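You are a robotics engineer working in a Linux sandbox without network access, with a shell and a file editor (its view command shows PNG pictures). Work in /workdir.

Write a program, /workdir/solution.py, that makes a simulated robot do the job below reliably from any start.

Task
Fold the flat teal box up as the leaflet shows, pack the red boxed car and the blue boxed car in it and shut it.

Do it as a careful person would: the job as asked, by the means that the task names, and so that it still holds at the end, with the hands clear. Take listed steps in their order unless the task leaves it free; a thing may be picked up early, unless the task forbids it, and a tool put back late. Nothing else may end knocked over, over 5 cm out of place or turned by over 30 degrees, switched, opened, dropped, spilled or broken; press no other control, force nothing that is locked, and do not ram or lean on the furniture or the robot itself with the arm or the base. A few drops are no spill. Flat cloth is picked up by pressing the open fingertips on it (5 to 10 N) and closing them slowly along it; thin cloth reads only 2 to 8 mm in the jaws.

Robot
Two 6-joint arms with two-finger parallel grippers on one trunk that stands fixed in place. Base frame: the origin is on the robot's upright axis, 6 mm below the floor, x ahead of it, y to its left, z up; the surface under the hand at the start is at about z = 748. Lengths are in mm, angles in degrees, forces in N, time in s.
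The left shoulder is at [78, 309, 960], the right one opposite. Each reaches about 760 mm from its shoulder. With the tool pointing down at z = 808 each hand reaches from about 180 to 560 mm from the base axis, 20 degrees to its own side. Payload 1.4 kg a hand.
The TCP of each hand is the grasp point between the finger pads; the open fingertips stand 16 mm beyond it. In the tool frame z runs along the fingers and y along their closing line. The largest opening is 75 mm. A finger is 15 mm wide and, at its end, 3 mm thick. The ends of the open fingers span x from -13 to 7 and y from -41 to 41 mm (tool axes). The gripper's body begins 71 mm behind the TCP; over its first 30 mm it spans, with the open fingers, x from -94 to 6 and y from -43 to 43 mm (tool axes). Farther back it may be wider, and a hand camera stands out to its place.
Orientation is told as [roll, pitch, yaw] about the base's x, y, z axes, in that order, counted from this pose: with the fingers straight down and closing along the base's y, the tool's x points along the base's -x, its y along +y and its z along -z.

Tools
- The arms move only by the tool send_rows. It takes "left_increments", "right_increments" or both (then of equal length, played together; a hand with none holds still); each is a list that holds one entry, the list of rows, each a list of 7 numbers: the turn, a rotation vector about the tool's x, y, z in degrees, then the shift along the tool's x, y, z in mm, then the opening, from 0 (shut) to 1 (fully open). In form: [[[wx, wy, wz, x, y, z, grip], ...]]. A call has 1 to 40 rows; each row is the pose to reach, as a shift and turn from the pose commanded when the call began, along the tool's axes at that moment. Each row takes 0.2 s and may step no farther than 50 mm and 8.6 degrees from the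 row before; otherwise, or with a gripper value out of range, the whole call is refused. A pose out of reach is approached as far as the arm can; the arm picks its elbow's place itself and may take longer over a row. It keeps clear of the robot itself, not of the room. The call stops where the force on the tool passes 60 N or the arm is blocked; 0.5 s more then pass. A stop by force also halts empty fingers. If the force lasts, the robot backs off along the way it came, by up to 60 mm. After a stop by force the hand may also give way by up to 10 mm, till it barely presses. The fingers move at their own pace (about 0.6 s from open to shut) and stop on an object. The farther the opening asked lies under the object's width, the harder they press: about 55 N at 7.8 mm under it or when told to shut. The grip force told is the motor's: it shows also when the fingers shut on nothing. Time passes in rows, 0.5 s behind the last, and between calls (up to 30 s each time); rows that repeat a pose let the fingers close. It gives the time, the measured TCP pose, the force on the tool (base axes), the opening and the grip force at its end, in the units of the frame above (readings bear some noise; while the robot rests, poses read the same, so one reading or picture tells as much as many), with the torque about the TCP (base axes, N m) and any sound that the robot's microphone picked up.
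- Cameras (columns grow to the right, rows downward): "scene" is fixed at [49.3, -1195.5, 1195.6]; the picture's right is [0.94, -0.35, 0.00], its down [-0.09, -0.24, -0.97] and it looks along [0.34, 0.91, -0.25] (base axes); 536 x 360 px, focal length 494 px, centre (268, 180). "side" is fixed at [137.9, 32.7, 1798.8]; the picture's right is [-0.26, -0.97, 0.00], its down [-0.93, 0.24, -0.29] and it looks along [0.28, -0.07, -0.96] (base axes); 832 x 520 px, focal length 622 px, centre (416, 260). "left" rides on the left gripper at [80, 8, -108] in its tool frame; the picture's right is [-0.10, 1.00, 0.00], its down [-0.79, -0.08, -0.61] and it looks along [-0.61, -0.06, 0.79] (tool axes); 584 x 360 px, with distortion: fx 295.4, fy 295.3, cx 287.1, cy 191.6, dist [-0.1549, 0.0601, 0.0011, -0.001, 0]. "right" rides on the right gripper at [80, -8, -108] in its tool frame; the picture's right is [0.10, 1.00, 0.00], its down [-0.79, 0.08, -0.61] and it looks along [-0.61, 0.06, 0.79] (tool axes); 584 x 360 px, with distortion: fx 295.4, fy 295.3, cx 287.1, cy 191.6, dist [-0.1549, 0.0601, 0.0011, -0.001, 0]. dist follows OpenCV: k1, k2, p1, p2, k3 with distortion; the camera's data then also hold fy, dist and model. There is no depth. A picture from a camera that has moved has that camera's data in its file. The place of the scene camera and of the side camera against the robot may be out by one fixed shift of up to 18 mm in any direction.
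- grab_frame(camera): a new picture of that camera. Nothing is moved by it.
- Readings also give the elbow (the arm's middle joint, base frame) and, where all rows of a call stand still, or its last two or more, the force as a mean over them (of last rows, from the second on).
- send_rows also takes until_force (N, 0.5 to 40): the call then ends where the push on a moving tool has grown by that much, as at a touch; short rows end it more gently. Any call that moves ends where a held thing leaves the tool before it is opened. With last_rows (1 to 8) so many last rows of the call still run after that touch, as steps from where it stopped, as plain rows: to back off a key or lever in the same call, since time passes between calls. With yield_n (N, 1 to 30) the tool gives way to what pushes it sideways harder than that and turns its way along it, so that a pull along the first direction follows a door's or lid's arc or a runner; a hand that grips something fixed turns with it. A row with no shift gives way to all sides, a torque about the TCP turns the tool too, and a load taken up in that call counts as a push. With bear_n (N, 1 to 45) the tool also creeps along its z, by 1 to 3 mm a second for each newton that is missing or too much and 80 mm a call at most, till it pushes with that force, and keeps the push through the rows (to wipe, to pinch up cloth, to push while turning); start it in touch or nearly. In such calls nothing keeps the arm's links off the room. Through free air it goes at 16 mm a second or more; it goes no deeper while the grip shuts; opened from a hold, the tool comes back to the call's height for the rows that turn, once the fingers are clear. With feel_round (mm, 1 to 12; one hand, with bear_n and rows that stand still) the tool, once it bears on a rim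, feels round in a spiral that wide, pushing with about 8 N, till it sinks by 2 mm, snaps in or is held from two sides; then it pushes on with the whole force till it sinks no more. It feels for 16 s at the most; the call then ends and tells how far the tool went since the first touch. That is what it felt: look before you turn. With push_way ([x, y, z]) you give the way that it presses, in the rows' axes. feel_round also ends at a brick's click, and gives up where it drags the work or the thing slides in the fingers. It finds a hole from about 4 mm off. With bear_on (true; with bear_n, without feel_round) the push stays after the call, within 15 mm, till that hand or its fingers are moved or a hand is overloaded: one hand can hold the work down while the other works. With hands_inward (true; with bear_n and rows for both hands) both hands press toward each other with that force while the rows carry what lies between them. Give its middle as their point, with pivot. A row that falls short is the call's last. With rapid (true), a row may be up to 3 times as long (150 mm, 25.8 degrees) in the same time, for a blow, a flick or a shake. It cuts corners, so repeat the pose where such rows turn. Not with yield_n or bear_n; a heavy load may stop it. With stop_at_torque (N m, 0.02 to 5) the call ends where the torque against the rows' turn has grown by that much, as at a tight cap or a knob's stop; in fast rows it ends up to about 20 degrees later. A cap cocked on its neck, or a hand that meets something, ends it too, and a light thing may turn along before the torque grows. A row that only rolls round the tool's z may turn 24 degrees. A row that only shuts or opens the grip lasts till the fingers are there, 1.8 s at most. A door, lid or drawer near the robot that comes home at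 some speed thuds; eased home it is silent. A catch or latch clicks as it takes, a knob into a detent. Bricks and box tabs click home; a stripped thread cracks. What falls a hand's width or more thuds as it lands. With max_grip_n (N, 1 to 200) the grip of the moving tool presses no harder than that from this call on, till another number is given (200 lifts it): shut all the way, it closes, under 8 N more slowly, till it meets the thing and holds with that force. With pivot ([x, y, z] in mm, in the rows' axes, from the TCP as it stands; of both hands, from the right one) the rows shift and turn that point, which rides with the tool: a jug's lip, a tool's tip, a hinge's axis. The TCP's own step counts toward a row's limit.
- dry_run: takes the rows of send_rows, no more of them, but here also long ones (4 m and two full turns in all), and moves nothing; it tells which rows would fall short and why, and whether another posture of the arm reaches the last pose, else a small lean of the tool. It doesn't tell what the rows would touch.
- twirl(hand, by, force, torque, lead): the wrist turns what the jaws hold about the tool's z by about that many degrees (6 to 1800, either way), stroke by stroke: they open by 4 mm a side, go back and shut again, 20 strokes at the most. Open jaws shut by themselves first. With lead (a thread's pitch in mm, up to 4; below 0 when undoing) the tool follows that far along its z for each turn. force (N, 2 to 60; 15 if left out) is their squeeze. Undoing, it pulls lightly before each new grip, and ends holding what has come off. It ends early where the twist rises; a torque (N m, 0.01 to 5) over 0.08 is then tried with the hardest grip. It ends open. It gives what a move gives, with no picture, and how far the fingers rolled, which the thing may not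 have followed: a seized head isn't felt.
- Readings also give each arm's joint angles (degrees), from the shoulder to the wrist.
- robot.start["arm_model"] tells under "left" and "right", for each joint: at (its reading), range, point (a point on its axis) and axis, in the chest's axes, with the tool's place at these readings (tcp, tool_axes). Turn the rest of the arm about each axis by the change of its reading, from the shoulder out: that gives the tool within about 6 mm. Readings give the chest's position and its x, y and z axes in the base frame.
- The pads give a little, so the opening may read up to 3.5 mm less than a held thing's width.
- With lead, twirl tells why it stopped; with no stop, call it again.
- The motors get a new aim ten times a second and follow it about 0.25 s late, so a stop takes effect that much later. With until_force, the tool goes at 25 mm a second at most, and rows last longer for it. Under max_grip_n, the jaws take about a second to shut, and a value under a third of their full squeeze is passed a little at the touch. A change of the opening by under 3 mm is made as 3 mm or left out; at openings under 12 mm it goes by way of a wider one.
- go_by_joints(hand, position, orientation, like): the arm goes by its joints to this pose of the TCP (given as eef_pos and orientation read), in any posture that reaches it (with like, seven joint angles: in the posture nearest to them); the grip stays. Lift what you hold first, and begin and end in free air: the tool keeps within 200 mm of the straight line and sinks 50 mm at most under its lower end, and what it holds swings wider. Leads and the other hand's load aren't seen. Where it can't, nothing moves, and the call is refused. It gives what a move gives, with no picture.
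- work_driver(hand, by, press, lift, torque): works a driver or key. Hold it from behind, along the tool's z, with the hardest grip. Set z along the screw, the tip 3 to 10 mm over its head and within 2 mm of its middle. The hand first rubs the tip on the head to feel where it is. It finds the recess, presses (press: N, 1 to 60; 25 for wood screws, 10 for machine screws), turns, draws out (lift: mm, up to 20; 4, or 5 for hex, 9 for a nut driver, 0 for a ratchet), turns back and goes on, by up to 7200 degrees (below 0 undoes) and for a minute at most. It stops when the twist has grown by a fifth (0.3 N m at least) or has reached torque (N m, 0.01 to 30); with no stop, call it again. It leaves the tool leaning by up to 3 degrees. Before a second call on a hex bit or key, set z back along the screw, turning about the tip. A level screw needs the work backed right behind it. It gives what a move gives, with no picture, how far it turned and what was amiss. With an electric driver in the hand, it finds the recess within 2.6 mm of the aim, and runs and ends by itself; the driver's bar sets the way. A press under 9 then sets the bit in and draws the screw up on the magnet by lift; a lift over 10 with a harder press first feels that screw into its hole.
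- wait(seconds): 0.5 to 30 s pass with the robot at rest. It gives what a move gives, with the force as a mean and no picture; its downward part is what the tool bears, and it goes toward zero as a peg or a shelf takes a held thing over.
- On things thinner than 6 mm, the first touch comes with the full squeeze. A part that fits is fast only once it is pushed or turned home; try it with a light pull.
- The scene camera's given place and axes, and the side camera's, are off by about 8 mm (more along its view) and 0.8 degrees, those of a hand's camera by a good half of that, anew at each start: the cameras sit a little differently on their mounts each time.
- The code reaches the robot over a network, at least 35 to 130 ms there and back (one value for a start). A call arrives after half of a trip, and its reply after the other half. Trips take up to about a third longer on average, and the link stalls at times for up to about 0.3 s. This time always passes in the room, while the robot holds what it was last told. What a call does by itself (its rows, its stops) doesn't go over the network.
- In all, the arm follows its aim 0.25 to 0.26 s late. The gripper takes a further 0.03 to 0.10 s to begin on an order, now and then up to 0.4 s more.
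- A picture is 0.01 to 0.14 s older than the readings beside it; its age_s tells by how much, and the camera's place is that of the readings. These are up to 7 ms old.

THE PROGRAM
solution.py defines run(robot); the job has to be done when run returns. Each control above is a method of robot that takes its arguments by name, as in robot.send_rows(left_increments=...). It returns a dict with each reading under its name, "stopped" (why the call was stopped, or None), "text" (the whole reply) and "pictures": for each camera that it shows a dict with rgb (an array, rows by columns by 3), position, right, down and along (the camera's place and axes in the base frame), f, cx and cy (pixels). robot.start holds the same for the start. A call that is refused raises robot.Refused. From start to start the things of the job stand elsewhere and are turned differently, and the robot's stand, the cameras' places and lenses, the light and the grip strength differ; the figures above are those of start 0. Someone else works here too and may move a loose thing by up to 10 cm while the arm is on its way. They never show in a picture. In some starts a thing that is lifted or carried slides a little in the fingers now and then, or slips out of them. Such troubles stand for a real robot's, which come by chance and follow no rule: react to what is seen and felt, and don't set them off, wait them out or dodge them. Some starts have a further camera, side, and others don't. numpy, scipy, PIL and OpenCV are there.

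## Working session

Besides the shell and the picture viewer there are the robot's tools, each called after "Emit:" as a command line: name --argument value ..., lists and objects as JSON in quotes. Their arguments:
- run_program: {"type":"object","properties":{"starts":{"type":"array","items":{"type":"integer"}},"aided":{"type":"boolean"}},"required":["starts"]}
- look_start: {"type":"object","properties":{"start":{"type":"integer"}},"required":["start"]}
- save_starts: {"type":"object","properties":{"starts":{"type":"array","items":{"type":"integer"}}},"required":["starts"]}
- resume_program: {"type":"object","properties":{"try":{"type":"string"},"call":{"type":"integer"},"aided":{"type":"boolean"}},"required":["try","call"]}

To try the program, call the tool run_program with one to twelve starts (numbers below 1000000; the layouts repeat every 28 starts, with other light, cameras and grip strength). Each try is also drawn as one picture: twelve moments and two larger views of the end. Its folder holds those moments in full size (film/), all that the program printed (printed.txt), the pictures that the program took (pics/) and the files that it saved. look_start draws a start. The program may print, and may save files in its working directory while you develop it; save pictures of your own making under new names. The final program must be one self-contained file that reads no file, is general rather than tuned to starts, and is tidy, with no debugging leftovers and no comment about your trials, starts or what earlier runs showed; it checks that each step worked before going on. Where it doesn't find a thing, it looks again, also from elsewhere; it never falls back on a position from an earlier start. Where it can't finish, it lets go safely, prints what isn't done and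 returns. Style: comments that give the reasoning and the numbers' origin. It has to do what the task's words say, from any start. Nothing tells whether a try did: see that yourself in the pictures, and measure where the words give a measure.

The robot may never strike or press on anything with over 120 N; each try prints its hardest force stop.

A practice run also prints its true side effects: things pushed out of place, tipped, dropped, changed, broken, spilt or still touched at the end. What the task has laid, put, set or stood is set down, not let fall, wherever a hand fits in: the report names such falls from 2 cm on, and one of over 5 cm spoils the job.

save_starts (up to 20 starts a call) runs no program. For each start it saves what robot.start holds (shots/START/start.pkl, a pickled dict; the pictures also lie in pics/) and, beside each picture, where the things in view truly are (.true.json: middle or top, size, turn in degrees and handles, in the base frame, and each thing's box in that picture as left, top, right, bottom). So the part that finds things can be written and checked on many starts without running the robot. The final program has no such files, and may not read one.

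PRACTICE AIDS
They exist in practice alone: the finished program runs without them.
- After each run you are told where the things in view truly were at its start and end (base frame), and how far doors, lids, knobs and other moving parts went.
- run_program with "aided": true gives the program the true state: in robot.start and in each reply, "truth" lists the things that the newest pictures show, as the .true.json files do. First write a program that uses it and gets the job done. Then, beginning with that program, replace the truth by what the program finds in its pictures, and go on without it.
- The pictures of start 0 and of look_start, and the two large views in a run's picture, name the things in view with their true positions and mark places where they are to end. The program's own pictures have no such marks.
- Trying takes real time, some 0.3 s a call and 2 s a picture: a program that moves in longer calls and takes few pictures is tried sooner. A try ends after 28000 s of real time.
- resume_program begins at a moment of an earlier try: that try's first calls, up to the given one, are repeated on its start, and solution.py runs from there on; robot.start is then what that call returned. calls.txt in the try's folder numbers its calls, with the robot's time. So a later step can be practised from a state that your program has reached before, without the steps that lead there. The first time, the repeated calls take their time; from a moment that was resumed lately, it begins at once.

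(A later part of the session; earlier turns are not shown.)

```bash
cd /workdir && ls && wc -l src/*.py && cat src/a_geom.py src/b_arm.py
```

```text
__pycache__
avg.npy
avg.py
box.py
build.py
cal1.py
cal2.py
cal3.py
cal4.py
core.py
devh.py
dry.py
dry2.py
ed.py
final.py
flex.py
gaps.py
geo.py
lay.py
ld.py
lg.py
lg2.py
lib0.py
m2.py
mont.py
pics
plan1.py
rect.py
rl.py
runs
s2.py
s3.py
shots
solution.py
src
srch.py
st2.py
st3.py
st4.py
st5.py
st6.py
start0
steps.py
t1.py
t10.py
t11.py
t12.py
t13.py
t14.py
t15.py
t2.py
t3.py
t4.py
t5.py
t6.py
t7.py
t8.py
t9.py
tab.py
tips.py
v
vis0.py
vt.py
w_all.py
  102 src/a_geom.py
  304 src/b_arm.py
  140 src/c_model.py
  175 src/d_view.py
   76 src/e_calib.py
   66 src/f_cars.py
  141 src/g_bench.py
  206 src/h_move.py
  274 src/i_fold.py
  165 src/j_lid.py
 1649 total
"""Fold a flat roll-end mailer box, pack two boxed toy cars in it and shut it.

Units are mm, degrees, N and s.  The box frame has its origin on the table
under the middle of the box's floor, u toward the lid, v to the left, z up.

The arms are soft and their readings are degrees off, so the program
  * calibrates both arms against the flat blank with the hand cameras,
  * follows the box and the angle of each crease with a model of its panels,
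  * pushes by adding to each command the joint deflection that the push needs.
"""
import re
from collections import namedtuple
from itertools import product

import cv2
import numpy as np
from scipy.ndimage import map_coordinates
from scipy.optimize import least_squares
from scipy.spatial.transform import Rotation


class Trouble(Exception):
    """A step did not come out as it should."""


class Moved(Trouble):
    """A thing is no longer where it was last seen."""


class Slipped(Trouble):
    """A carried thing has left the fingers."""


# ---------------------------------------------------------------- geometry

U, V, Z = np.eye(3)
NOTHING = np.zeros(3)


def vec(*x):
    return np.array(x, float)


def norm(v):
    return float(np.linalg.norm(v))


def sin(a):
    return np.sin(np.radians(a))


def cos(a):
    return np.cos(np.radians(a))


def atan(y, x):
    return np.degrees(np.arctan2(y, x))


def wrap(a, period=360):
    return (a + period / 2) % period - period / 2


def heading(a):
    """Level unit vector at the angle a from the first axis."""
    return vec(cos(a), sin(a), 0)


def turn(rotvec):
    return cv2.Rodrigues(np.radians(np.asarray(rotvec, float)))[0]


def rotvec(R):
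    return Rotation.from_matrix(R).as_rotvec(degrees=True)


def sweep(a, b, step):
    """Values after a up to b, no farther apart than step."""
    return np.linspace(a, b, int(abs(b - a) / step) + 2)[1:]


def tool(camera, lean=0, toward=0):
    """Tool axes: fingers down, the camera's side at the heading `camera`,
    the wrist leaning by `lean` to the heading `toward`."""
    x = heading(camera)
    return turn(np.cross(Z, heading(toward)) * lean) @ np.array([x, np.cross(-Z, x), -Z]).T


class Frame(namedtuple('Frame', 'origin yaw')):
    """A level frame on the table."""

    @property
    def axes(self):
        return turn(Z * self.yaw)

    def to_base(self, p):
        return self.origin + np.asarray(p, float) @ self.axes.T

    def from_base(self, p):
        return (p - self.origin) @ self.axes


# -------------------------------------------------------------------- arms

Pose = namedtuple('Pose', 'p R opening wrench')
OPEN = 75.0
TIP = 16.0                                  # fingertips beyond the TCP
STIFFNESS = vec(80, 80, 80, 10, 10, 10)     # N m/rad: deflection against force read
# Balls that cover a hand: x, z (tool frame) and radius.
HAND_BALLS = ((-20, -25, 45), (-44, -65, 62), (-44, -130, 42), (-44, -180, 45), (85, -120, 28), (35, -140, 25))
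SHELF_EDGE = vec(168, 893)                  # x and z of the robot's own shelf under its shoulders
MID_POSTURE = vec(25, 40, 95, 45, 90, 0)
# Spread of an arm's errors: joint zeros (degrees), joint scales (degrees per
# radian), sag (degrees per N m), and the camera's mount (mm, degrees).
ERROR_SPREAD = vec(1.5, 1.5, 1.5, 4, 2, 4, .5, 1, .5, .5, .5, .2,
                   .001, .08, .1, .4, .6, .1, 4, 4, 4, .4, .4, .4)


class Arm:
    """Kinematics, calibration and commanded state of one arm."""

    JOINTS = [0, 1, 3, 4, 5, 6]             # the third reading is a fixed joint

    def __init__(self, link, name):
        self.link, self.name = link, name
        self.sign = 1 if name == 'left' else -1
        start = link.reply
        model, chest = start['arm_model'][name], vec(*start['chest position'])
        self.zero, self.range, points, axes = (
            np.array(model[k], float)[self.JOINTS] for k in ('at', 'range', 'point', 'axis'))
        self.points = points + chest
        self.axes = axes / np.linalg.norm(axes, axis=1, keepdims=True)
        self.tcp = vec(*model['tcp']) + chest
        self.tool_axes = Rotation.from_matrix(np.array(model['tool_axes']).T).as_matrix()
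        self.mid_load = self.own_weight(MID_POSTURE)
        self.errors = np.zeros(len(ERROR_SPREAD))
        self.frame = Frame(NOTHING, 0.0)    # the box frame as this arm sees it
        self.q = self.zero
        self.read(start)
        self.bias = np.zeros(6)
        self.rebase(min(OPEN, self.width))

    # Kinematics

    def chain(self, q):
        """TCP, tool axes, and a point and the axis of each joint."""
        R, t, points, axes = np.eye(3), NOTHING, [], []
        for point, axis, angle in zip(self.points, self.axes, q - self.zero):
            points.append(R @ point + t)
            axes.append(R @ axis)
            R = R @ turn(axis * angle)
            t = points[-1] - R @ point
        return R @ self.tcp + t, R @ self.tool_axes, np.array(points), np.array(axes)

    def jacobian(self, q):
        p, _, points, axes = self.chain(q)
        return np.vstack([np.cross(axes, p - points).T, axes.T])

    def inverse(self, p, R, q=None):
        """Joint angles for a tool pose, and how far they miss it."""
        if q is None:
            swing = atan(*(p - self.points[0])[1::-1])
            roll = self.sign * wrap(atan(R[1, 0], R[0, 0]) - swing - 180)
            q = vec(-self.sign * swing, 35, 90, 50, 90, roll)
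        scale = vec(1, 1, 1, 200, 200, 200)  # a radian counts as 200 mm
        for _ in range(60):
            p_now, R_now = self.chain(q)[:2]
            miss = scale * np.r_[p - p_now, np.radians(rotvec(R @ R_now.T))]
            if norm(miss) < 0.03:
                break
            J = scale[:, None] * self.jacobian(q)
            step = np.degrees(np.linalg.solve(J.T @ J + 25 * np.eye(6), J.T @ miss))
            q = q + step * min(1, 20 / abs(step).max())
        return q, norm(miss)

    def margin(self, q):
        return np.minimum(q - self.range[:, 0], self.range[:, 1] - q).min()

    # Calibration: true joint angles = readings + zero, scale and sag errors

    def own_weight(self, q):
        """Joint torques from rough link masses; only their trend matters."""
        p, R, at, axes = self.chain(q)
        centres = np.array([(at[1] + at[2]) / 2, (at[2] + at[3]) / 2, (at[3] + at[4]) / 2,
                            at[4], p + R @ vec(-40, 0, -85)])
        kg = vec(1, 1, .4, .4, .8)
        moments = [kg[max(j - 1, 0):] @ (centres[max(j - 1, 0):] - at[j]) for j in range(6)]
        return np.sum(axes * np.cross(moments, -9.81e-3 * Z), axis=1)

    def error_terms(self, q):
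        return np.array([np.ones(6), np.radians(q - MID_POSTURE), self.own_weight(q) - self.mid_load])

    def offset(self, q):
        return (self.errors[:18].reshape(3, 6) * self.error_terms(q)).sum(0)

    def pose(self):
        """Where the tool truly is."""
        return self.chain(self.q + self.offset(self.q))[:2]

    def mount(self, errors=None):
        """The camera's place and axes in the tool frame."""
        errors = self.errors if errors is None else errors
        axes = turn(Z * (90 + 5.59 * self.sign)) @ turn(U * -37.76)
        return vec(80, 8 * self.sign, -108) + errors[18:21], axes @ turn(errors[21:])

    def joints_for(self, pose, q=None):
        """Readings at which the tool truly has this pose, and the command
        that also makes it push with the pose's wrench."""
        true, miss = self.inverse(pose.p, pose.R, None if q is None else q + self.offset(q))
        q = true - self.offset(true - self.offset(true))
        command = q + self.bias + np.degrees(self.jacobian(q).T @ pose.wrench / 1000 / STIFFNESS)
        if miss > 1 or self.margin(command) < 1:
            raise Trouble(f'the {self.name} hand cannot reach {pose.p.round()}')
        return q, command

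    # State

    def read(self, reply):
        self.reading = vec(*reply[self.name + '_eef_pos']), vec(*reply[self.name + '_orientation'])
        R = Rotation.from_euler('xyz', self.reading[1], degrees=True).as_matrix() @ tool(180)
        # The pose is told more finely than the joint angles are.
        self.q = self.inverse(self.reading[0], R, vec(*reply[self.name + '_joint angles'])[self.JOINTS])[0]
        self.width, self.squeeze = reply[self.name + '_grip_width'], reply[self.name + '_finger_force']

    def rebase(self, opening):
        """The robot now commands the measured pose."""
        self.sent = self.q
        self.aim = Pose(*self.pose(), opening, np.zeros(6))

    def recalibrate(self, errors):
        self.errors = errors
        q = self.sent - self.bias
        self.aim = Pose(*self.chain(q + self.offset(q))[:2], self.aim.opening, np.zeros(6))

    def trim(self):
        """In free air, take part of the gap between command and reading into
        later commands; the rest is joint friction, which changes sides."""
        self.bias = self.bias + 0.4 * (self.sent - self.q - self.bias)

    # Poses and moves in the box frame

    @staticmethod
    def fingertip(R, gap, side):
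        """From the TCP to the point between the fingertips, or to the tip of
        the finger that lies toward `side`."""
        return R @ vec(0, 0 if side is None else np.sign(R[:, 1] @ side) * (gap / 2 + 1), TIP)

    def at(self, point, R, gap=0, side=None, force=NOTHING, opening=None):
        """Pose with a fingertip at `point` that pushes with `force`.  The jaws
        are `gap` apart; a smaller `opening` makes them squeeze."""
        axes = self.frame.axes
        lever, force = axes @ self.fingertip(R, gap, side), axes @ force
        return Pose(self.frame.to_base(point) - lever, axes @ R,
                    gap if opening is None else opening, np.r_[force, np.cross(lever, force)])

    def tip(self, side=None):
        p, R = self.pose()
        return self.frame.from_base(p) + self.fingertip(self.frame.axes.T @ R, self.width, side)

    def go(self, *poses, **how):
        self.link.move({self: poses}, **how)

    def travel(self, pose, rest=1):
        self.link.travel({self: pose}, rest)

    def jaws(self, opening, grip=200, rest=0):
        self.go(self.aim._replace(opening=opening), grip=grip, rest=rest)

    def feel(self, point, way, side=None):
        """The fingertip rests on the box at `point`: correct the box's place along `way`."""
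        self.frame = Frame(self.frame.to_base(way * ((self.tip(side) - point) @ way)), self.frame.yaw)

    def shove(self, point, way, R, force, limit, gap=0, side=None, extra=NOTHING):
        """Push a fingertip to a point, harder along `way` while it lags, up to
        `limit` N.  Returns the force that it took; the arm gives 5 mm per N."""
        for _ in range(5):
            self.go(self.at(point, R, gap, side, way * force + extra), step=6, rest=1)
            lag, before = (point - self.tip(side)) @ way, force
            DEV.note(f'shove {force:.1f} lag {lag:.1f} {point}', self, side)  #dev
            force = min(limit, force + np.clip(lag / 5, -1, 2))
            if force < before + 0.5:
                break
        return force

    def can_reach(self, *poses, elbow=5):
        """With room to spare in the joints, the elbow bent, and the hand clear of the shelf."""
        def fine(q):
            p, R = self.chain(q)[:2]
            return self.margin(q) > 5 and q[2] > elbow and all(
                norm(np.maximum((p + R @ vec(x, 0, z))[::2] - SHELF_EDGE, 0)) > radius + 8
                for x, z, radius in HAND_BALLS)

        try:
            return all(fine(q) for pose in poses for q in self.joints_for(pose))
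        except Trouble:
            return False


class Link:
    """Turns poses into rows, and keeps track of what the robot was told."""

    def __init__(self, robot):
        self.robot, self.reply = robot, robot.start
        self.arms = Arm(self, 'left'), Arm(self, 'right')
        self.clicks = 0

    def call(self, control, **arguments):
        try:
            self.reply = getattr(self.robot, control)(**arguments)
        except self.robot.Refused as refusal:
            raise Trouble(f'{control} was refused: {refusal}') from None
        self.clicks += sum(sounds.count('click') for sounds in re.findall('heard:.*', self.reply['text']))
        for arm in self.arms:
            arm.read(self.reply)

    def wait(self, seconds):
        self.call('wait', seconds=seconds)

    def picture(self, arm):
        return self.robot.grab_frame(camera=arm.name)['pictures'][arm.name]

    def move(self, ways, step=30, swing=7, rest=0, **how):
        """Straight lines through the poses of each arm, in step with each
        other.  A row spans `step` mm, `swing` degrees and 2.5 N at most."""
        paths = {arm: [arm.aim] for arm in ways}
        for k in range(max(map(len, ways.values()))):
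            legs = {arm: (paths[arm][-1], way[min(k, len(way) - 1)]) for arm, way in ways.items()}
            rows = max(max(norm(b.p - a.p) / step, norm(rotvec(a.R.T @ b.R)) / swing,
                           norm((b.wrench - a.wrench)[:3]) / 2.5, 1) for a, b in legs.values())
            for arm, (a, b) in legs.items():
                paths[arm] += [Pose(a.p + t * (b.p - a.p), a.R @ turn(t * rotvec(a.R.T @ b.R)),
                                    a.opening + t * (b.opening - a.opening),
                                    a.wrench + t * (b.wrench - a.wrench))
                               for t in np.linspace(0, 1, int(np.ceil(rows - 1e-6)) + 1)[1:]]
        commands = {}
        for arm, path in paths.items():
            q, commands[arm] = arm.q, []
            for pose in path[1:]:
                q, command = arm.joints_for(pose, q)
                commands[arm].append((command, pose.opening))
        self.play(commands, rest, **how)
        for arm, path in paths.items():
            arm.aim = path[-1]

    def travel(self, goals, rest=1, **how):
        """A long move through free air.  It is straight in the joints, so the
        wrist never has to roll through its stop."""
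        self.play({arm: [(arm.joints_for(pose)[1], pose.opening)] for arm, pose in goals.items()}, rest, **how)
        for arm, pose in goals.items():
            arm.aim = pose

    @staticmethod
    def spaced(commands):
        """The joint commands, with more between those too far apart for a row."""
        rows = {arm: [(arm.sent, None)] for arm in commands}
        for step in zip(*commands.values()):
            rates = [arm.jacobian(q) @ (end - rows[arm][-1][0]) for arm, (end, _) in zip(rows, step)
                     for q in np.linspace(rows[arm][-1][0], end, 3)]
            count = 1 + int(max(max(norm(np.radians(r[:3])) / 33, norm(r[3:]) / 7.3) for r in rates))
            for arm, (end, opening) in zip(rows, step):
                rows[arm] += [(q, opening) for q in np.linspace(rows[arm][-1][0], end, count + 1)[1:]]
        return {arm: rows[arm][1:] for arm in rows}

    def play(self, commands, rest=0, grip=None, loaded=False):
        """Send joint commands as rows, 40 to a call."""
        todo = self.spaced({arm: rows + rows[-1:] * rest for arm, rows in commands.items()})
        options = {} if grip is None else {'max_grip_n': grip}
        while any(todo.values()):
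            self.call('send_rows', **options, **{
                arm.name + '_increments': [self.increments(arm, rows[:40])] for arm, rows in todo.items()})
            DEV.log(self, todo)  #dev
            stopped, text = self.reply['stopped'], self.reply['text']
            if 'commanded pose is now the measured' in text:
                row = re.search(r'row (\d+)', stopped)
                for arm, rows in todo.items():
                    todo[arm] = rows[min(int(row[1]) if row else 1, len(rows)) - 1:]
                    arm.rebase(todo[arm][0][1])
                if 'held thing left' not in stopped:
                    raise Trouble(stopped)
                if loaded:
                    raise Slipped(stopped)
                todo = self.spaced(todo)    # card that folds away between the jaws ends a call too
                continue
            for arm, rows in todo.items():
                arm.sent, todo[arm] = rows[:40][-1][0], rows[40:]
            if 'hand out of reach' in text:
                for arm in todo:
                    self.resync(arm)
                raise Trouble(re.search(r'\w+ hand out of reach.*', text)[0])

    @staticmethod
    def increments(arm, rows):
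        p0, R0 = arm.chain(arm.sent)[:2]
        poses = [(arm.chain(q), np.clip(opening / OPEN, 0, 1)) for q, opening in rows]
        return [np.r_[rotvec(R0.T @ R), R0.T @ (p - p0), grip].tolist() for (p, R, _, _), grip in poses]

    def resync(self, arm):
        """Rows are relative, so one that falls short leaves the commanded pose
        unknown.  An absolute move to where the hand is makes it known again."""
        q = arm.q
        self.call('go_by_joints', hand=arm.name, position=arm.reading[0].tolist(),
                  orientation=arm.reading[1].tolist(), like=list(self.reply[arm.name + '_joint angles']))
        arm.rebase(arm.aim.opening)
        arm.sent = q
```

```bash
cd /workdir && cat src/i_fold.py
```

```text
# ------------------------------------------------------------------ folding

# Strokes that fold an ear.  At each angle of the ear: the camera's heading, the
# lean and its heading, and the fingertips' place along and up the ear.
EAR_STROKES = {
    'right front ear': ((0, 270, 20, 270, 36, 23), (145, 270, 20, 270, 36, 23)),
    'left front ear': ((0, 265, 18, 135, 45, 15), (45, 262, 22, 135, 45, 15),
                       (110, 226, 8, 135, 45, 22), (140, 213, 8, 135, 45, 22)),
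    'right back ear': ((0, 175, 22, -25, 38, 20), (168, 200, 22, 15, 38, 20)),
    'left back ear': ((0, 200, 22, -5, 38, 20), (168, 185, 22, -25, 38, 20)),
}
# N that pin the card while a panel is still flat, and once it is up.  Fingers
# grip card with about a third of their push, and lifting a flat panel takes 5 N.
PRESS = 46, 29
ROLL = ('front wall', 'wall top', 'inner wall')
ROLL_LINE = 25                              # v of the hand that rolls the front


def rolling_tool(pitch):
    """Jaws across the front wall, the wrist leaning by `pitch` away from the tray."""
    return turn(V * -pitch) @ tool(270, np.interp(pitch, (20, 36), (15, 8)), 90)


def on_inner_wall(angles, reach=32):
    return Shape(dict(zip(ROLL, angles))).spot('inner wall', reach, ROLL_LINE, -1.2)


class Folder(Mover):
    def hold_down(self, arm, u, v):
        """Press the floor to the table with shut fingers."""
        R, spot = tool(180, 22, 90 * arm.sign), vec(u, v, CARD)
        self.hover(arm, spot + Z * 72, R, 0)
        arm.go(arm.at(spot + Z * 7, R), step=15)
        arm.go(arm.at(spot, R), arm.at(spot, R, force=-Z * 18), step=5)

    def lift_off(self, arm):
        eased = arm.aim._replace(wrench=np.zeros(6))
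        arm.go(eased, eased._replace(p=eased.p + Z * 80), step=20)

    def stance(self, name, leans):
        """The most upright way for a hand to straddle a side wall's crease, if any."""
        panel, arms = PANELS[name], self.arms if name == 'right wall' else self.arms[::-1]
        for lean, along, camera, arm in product(leans, (0, -20, 20, -40, 40), (180, 0), arms):
            arm.frame, R = self.frame, tool(camera, lean)
            spot = panel.out * (panel.hinge - 25) + U * along + Z * CARD
            if arm.can_reach(arm.at(spot + panel.out * 25 + Z * 68, R), elbow=46, *(
                    arm.at(spot, turn(panel.axis * tilt) @ R, 65, -panel.out, -Z * force)
                    for tilt, force in ((-4, 0), (0, PRESS[0]), (12, PRESS[0]), (38, PRESS[1])))):
                return arm, name, along, R

    def crease(self, arm, name, along, R, peak, enough, tilt=38):
        """One stroke that folds up a panel beside one that lies on the table.
        Returns True instead if the panel already stands high enough."""
        panel = PANELS[name]
        hinge = panel.out * panel.hinge + abs(panel.axis) * along + Z * CARD
        self.hover(arm, hinge + Z * 68, R)
        if self.angles[name] > enough:
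            return True
        self.straddle(arm, name, hinge, R, peak, np.interp(self.angles[name], (25, 45), (tilt, 26)))
        return False

    def raise_side_wall(self, name):
        busy = None
        for _ in range(9):
            stance = self.stance(name, (0, -10, 10, -20, 20))
            expect(stance, f'the {name} is out of reach')
            DEV.say('stance', stance[0].name, stance[1:3], stance[3][:, 0], stance[3][:, 2])  #dev
            if stance[0] is not busy:
                busy = stance[0]
                self.park(self.other(busy))
            if self.crease(*stance, 135, 58):
                return self.park(busy)
        raise Trouble(f'the {name} does not stay up')

    def straddle(self, arm, name, hinge, R, peak, tilt):
        """One finger stands on the card inside the crease; the other bites the
        panel's edge and lifts it as the hand tilts.  Once the panel is steep
        enough, shutting the jaws bends it over."""
        panel, start = PANELS[name], self.angles[name]
        inside = min(panel.length + 7, 70 - panel.length * cos(start))
        level = -2.7                        # at this tilt the outer finger is down on the table
        hard, light = np.interp(start, (6, 24), PRESS), PRESS[1]

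        def rise(a):
            """The panel's angle to the line between the fingertips."""
            return np.degrees(np.arcsin(min(0.97, sin(start) + inside / panel.length * sin(a - level))))

        def span(a):
            return inside * cos(a) + panel.length * cos(rise(a)) + CARD / 2 * sin(rise(a))

        def pose(a, gap, force=0, bite=0, shove=0, height=0):
            return arm.at(hinge - panel.out * inside + Z * height, turn(panel.axis * a) @ R, gap,
                          -panel.out, -(Z + panel.out * shove) * force, max(gap - bite, 0))

        def lifting(a):
            # A tilted wrist gives way so far that the full press would count as blocked.
            return pose(a, span(a) - 1, np.interp(a, (9, 30), (hard, light)), 11,
                        np.interp(rise(a), (25, 45), (0.16, 0)))

        wide, near = min(OPEN, span(level) + 12), span(level)
        arm.go(pose(level - 1, wide, height=13), step=15, rest=1)
        arm.trim()
        # A shove lets the table's friction take over part of the bite from the inner finger.
        arm.go(pose(level - 1, wide), pose(level - 1, wide, 4), pose(level, wide, hard, 0, 0.08),
               pose(level, near, hard, 13, 0.08), step=6, rest=4, grip=0.44 * hard)
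        DEV.note('shut', arm, -panel.out)  #dev
        self.worked(name, tilt + rise(tilt))
        arm.go(pose(level, near, hard, 13, 0.16), *map(lifting, sweep(level, 20, 3.3)))
        DEV.note('broken', arm, -panel.out)  #dev
        arm.go(*map(lifting, sweep(20, tilt, 3.3)), rest=1, grip=0.46 * light)
        DEV.note(f'top {rise(tilt) + tilt:.0f} {span(tilt):.0f}', arm, -panel.out)  #dev
        if rise(tilt) > 60:
            # The outer finger pushes on the panel's edge at first, later with its tip on the face.
            gap = min(inside * cos(tilt) + panel.length * cos(peak - tilt) + CARD / 2 if peak < tilt + 90 else OPEN,
                      (inside * sin(peak) + CARD / 2) / sin(peak - tilt))
            self.worked(name, peak)
            arm.go(*(pose(tilt, g, light, 4) for g in sweep(arm.width, gap, 4)), rest=2, grip=18)
            DEV.note(f'over {gap:.0f}', arm, -panel.out)  #dev
        wide = np.clip(arm.width + 18, 58, OPEN)
        arm.go(*(pose(tilt, arm.width + t * (wide - arm.width), light * (1 - t)) for t in sweep(0, 1, 0.13)),
               pose(tilt - 12, wide, height=22), pose(tilt - 20, wide, height=50), step=15, grip=200)
        DEV.note('open', arm, -panel.out)  #dev

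    def overbend_left_wall(self):
        """No hand is free for the left wall while the front is rolled, so it
        has to stand upright by itself: press it nearly flat."""
        arm, peak = self.left, 160

        def push(angle, share=1, down=0):
            point, normal = Shape({'left wall': angle}).spot('left wall', 34, 0, -1.5)
            # Past 133 degrees the ears scrape on their neighbours.
            force = normal * np.interp(angle, (65, 133, 140, 150, 160), (0, 4.5, 9, 15, 16)) * share - Z * down
            return point, tool(180, np.interp(angle, (30, 120, 170), (45, 28, 15)), 90), 0, None, force

        for _ in range(3):
            first = min(45, self.angles['left wall'] - 20)
            point, R = push(first)[:2]
            self.hover(arm, point + Z * 65, R, 0)
            if self.angles['left wall'] > 80:
                return
            self.hold_down(self.right, 0, -25)
            arm.go(*(arm.at(*push(angle)) for angle in np.r_[first, sweep(first, peak, 5.1)]), step=12, rest=1)
            for down in range(2, 13, 2):
                DEV.note('peak', arm)  #dev
                if arm.tip()[2] < 17.5:
                    break
                arm.go(arm.at(*push(peak, 1, down)), rest=1)
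            self.worked('left wall', peak)
            for name in ('left front ear', 'left back ear'):
                self.angles[name], self.unsure[name] = -35, (-60, 5)
            point, R = push(60)[:2]
            arm.go(*(arm.at(*push(angle, 0.5)) for angle in range(peak, 59, -8)), arm.at(point + Z * 65, R), step=12)
            self.lift_off(self.right)
            DEV.note('free')  #dev
        raise Trouble('the left wall does not stay upright')

    def fold_ear(self, arm, name, enough, helper=None):
        """Push an ear round with the side of the shut fingers."""
        side, stroke = name.split()[0], np.array(EAR_STROKES[name])
        wall, sign, peak = side + ' wall', 1 if side == 'left' else -1, stroke[-1, 0]

        def push(angle, share=1, clear=0):
            camera, lean, toward, reach, height = (np.interp(angle, stroke[:, 0], row) for row in stroke.T[1:])
            R = tool(camera, lean, toward)
            point, normal = Shape({wall: self.angles[wall], name: angle}).touch(
                name, reach, sign * (PANELS[wall].hinge + height), R)
            return point - normal * clear, R, 0, None, normal * share * (0.7 + max(angle, 0) / 140)

        for _ in range(4):
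            point, R = push(min(self.angles[name], 70), 0, 9)[:2]
            self.hover(arm, point + Z * 55, R, 0)
            if self.angles[name] > enough:
                return
            if helper:
                self.hold_down(helper, 25, 15)
            first = self.angles[name]
            point, R = push(first, 0, 9)[:2]
            arm.go(arm.at(point + Z * 45, R), arm.at(point, R), step=12)
            self.worked(name, peak)
            arm.go(*(arm.at(*push(angle)) for angle in sweep(first, peak, 8)), rest=2)
            DEV.note(f'ear {push(peak)[0]}', arm)  #dev
            free = self.angles[name] - 18
            point, R = push(free)[:2]
            arm.go(*(arm.at(*push(angle, 0)) for angle in sweep(peak, free, 10)), arm.at(point + Z * 55, R), step=15)
            if helper:
                self.lift_off(helper)
                self.park(helper)
            DEV.note('free')  #dev
            peak = min(peak + 6, 174)
        raise Trouble(f'the {name} does not stay folded')

    def raise_front_wall(self):
        """Tip the tray, get a finger under the front and lift it.  The right
        hand keeps its wall leaning out until the front wall has the ears."""
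        left, right = self.arms
        self.hover(left, vec(-178, ROLL_LINE, 65), rolling_tool(25), 0)
        right.go(right.at(*wall_hold(80)), right.at(*tipped(wall_hold(80), 69, 15)), step=6, swing=3, rest=1)
        DEV.note('tipped', right)  #dev
        left.go(*(left.at((u, ROLL_LINE, z), rolling_tool(pitch))
                  for u, z, pitch in ((-170, 35, 30), (-162, 17, 36), (-139, 16, 36))), step=10, rest=1)
        DEV.note('under', left)  #dev
        right.go(right.at(*wall_hold(80), force=-Z * 2), step=4, swing=2, rest=1)
        DEV.note('down', right)  #dev
        self.worked('front wall', 70)
        poses = []
        for angle, pitch in ((25, 36), (45, 34), (70, 28)):
            point, normal = on_inner_wall((angle, 3, 2), 25)
            poses.append(left.at(point, rolling_tool(pitch), force=normal * 2))
        left.go(*poses, step=6, rest=1)
        right.go(right.at(*wall_hold(94), force=-Z * 5), swing=3, rest=1)
        DEV.note('upright', left)  #dev
        DEV.peek(self, left)  #dev

    def roll_inner_wall(self):
        """Bend the top over, then take both walls between the fingers and
        draw the inner one down."""
        arm, R = self.left, rolling_tool(28)
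        point, normal = on_inner_wall((90, 7, 5))
        arm.go(arm.at(point, R, force=normal * 2.5), step=6, rest=1)
        DEV.note(f'upright {point}', arm)  #dev
        arm.feel(point, U)
        point = on_inner_wall((90, 28, 14))[0]
        force = arm.shove(point, vec(cos(22), 0, -sin(22)), rolling_tool(36), 3.5, 10)
        # With the rear finger held against the front wall, the other cannot slide off.
        for top, inner, pitch in ((45, 15, 39), (70, 16, 25), (82, 25, 15), (82, 42, 8), (82, 61, -4)):
            point, normal = on_inner_wall((90, top, inner))
            gap = (point[0] + 70.5) / cos(pitch) - 1
            arm.go(arm.at(point, rolling_tool(pitch), gap, U, normal * force + U * 3 - Z * 2 * (top > 80)),
                   step=5, rest=1)
            DEV.note(f'{top} {inner} {point} {arm.tip(-U)}', arm, U)  #dev
        # The tabs are longer than the wall is high and wedge against the floor.
        # Rocking the hand back while it squeezes lifts the inner wall over that.
        for _ in range(4):
            arm.go(arm.at((gap / 2 - 71, ROLL_LINE, 21), rolling_tool(-10), gap, force=-Z * 4), swing=3, rest=1)
            DEV.note('forward', arm, U)  #dev
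            arm.go(*(arm.at((-65, ROLL_LINE, 21), rolling_tool(pitch), force=U * 2 - Z * 4) for pitch in (-10, 4, 0)),
                   step=4, swing=2, rest=2)
            DEV.note('pinched', arm, U)  #dev
            gap = arm.width + 5
            if arm.width < 10:
                break
        expect(6 < arm.width < 11, 'the inner wall does not lie against the front wall')

    def lock_tabs(self):
        """With the tabs over their slots, a press on the wall's top drives them
        in.  The sloping backs of the fingers lie across it, so they can't miss."""
        left, right = self.arms
        self.unpinch(right, wall_hold(92))
        R, spot, way = tool(180, 30, -20), vec(-77, -55, 43), U * 0.1 - Z
        right.go(right.at(spot + (20, -10, 30), R), right.at(spot + Z * 16, R), rest=2)
        right.go(right.at(spot, R), right.at(spot, R, force=way * 6), step=6, rest=1)
        DEV.note('on', right)  #dev
        right.go(right.at(spot, R, force=way * 22), rest=1)
        DEV.note('pressed', right)  #dev
        # A hard pinch holds the inner wall up, and without any it springs past the slots.
        left.go(left.at((-65, ROLL_LINE, 21), rolling_tool(-3), force=U * 2 - Z * 12), rest=5, grip=12)
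        DEV.note('eased', left)  #dev
        left.go(left.at((-65, ROLL_LINE, 21), rolling_tool(0)))
        DEV.note('unloaded', left)  #dev
        left.jaws(24, rest=1)
        DEV.note('let go', right)  #dev
        right.go(right.at(spot + Z * 2, R), right.at(spot + Z * 16, R), right.at(spot + (25, -10, 45), R))
        DEV.note('locked', right)  #dev
        left.go(left.at(FRONT_HOLD[0] - FRONT_HOLD[1][:, 2] * 65, FRONT_HOLD[1], 24), step=20)
        self.park(left)
        self.angles.update(dict.fromkeys(ROLL + SIDE_WALLS + ('left front ear', 'right front ear'), 90))
        self.unsure.pop('front wall', None)
        R, spot = tool(180, 44), vec(-77, -10, 43)
        right.go(right.at(spot + Z * 35, R), right.at(spot + Z * 14, R), rest=1)
        right.go(right.at(spot, R), right.at(spot, R, force=-Z * 28), step=6, rest=2)
        DEV.note('home', right)  #dev
        right.go(right.at(spot, R), right.at(spot + Z * 16, R), right.at(spot + (25, 0, 45), R))
        DEV.note('off', right)  #dev
        expect(self.link.clicks > 1, 'the tabs did not click home')
```

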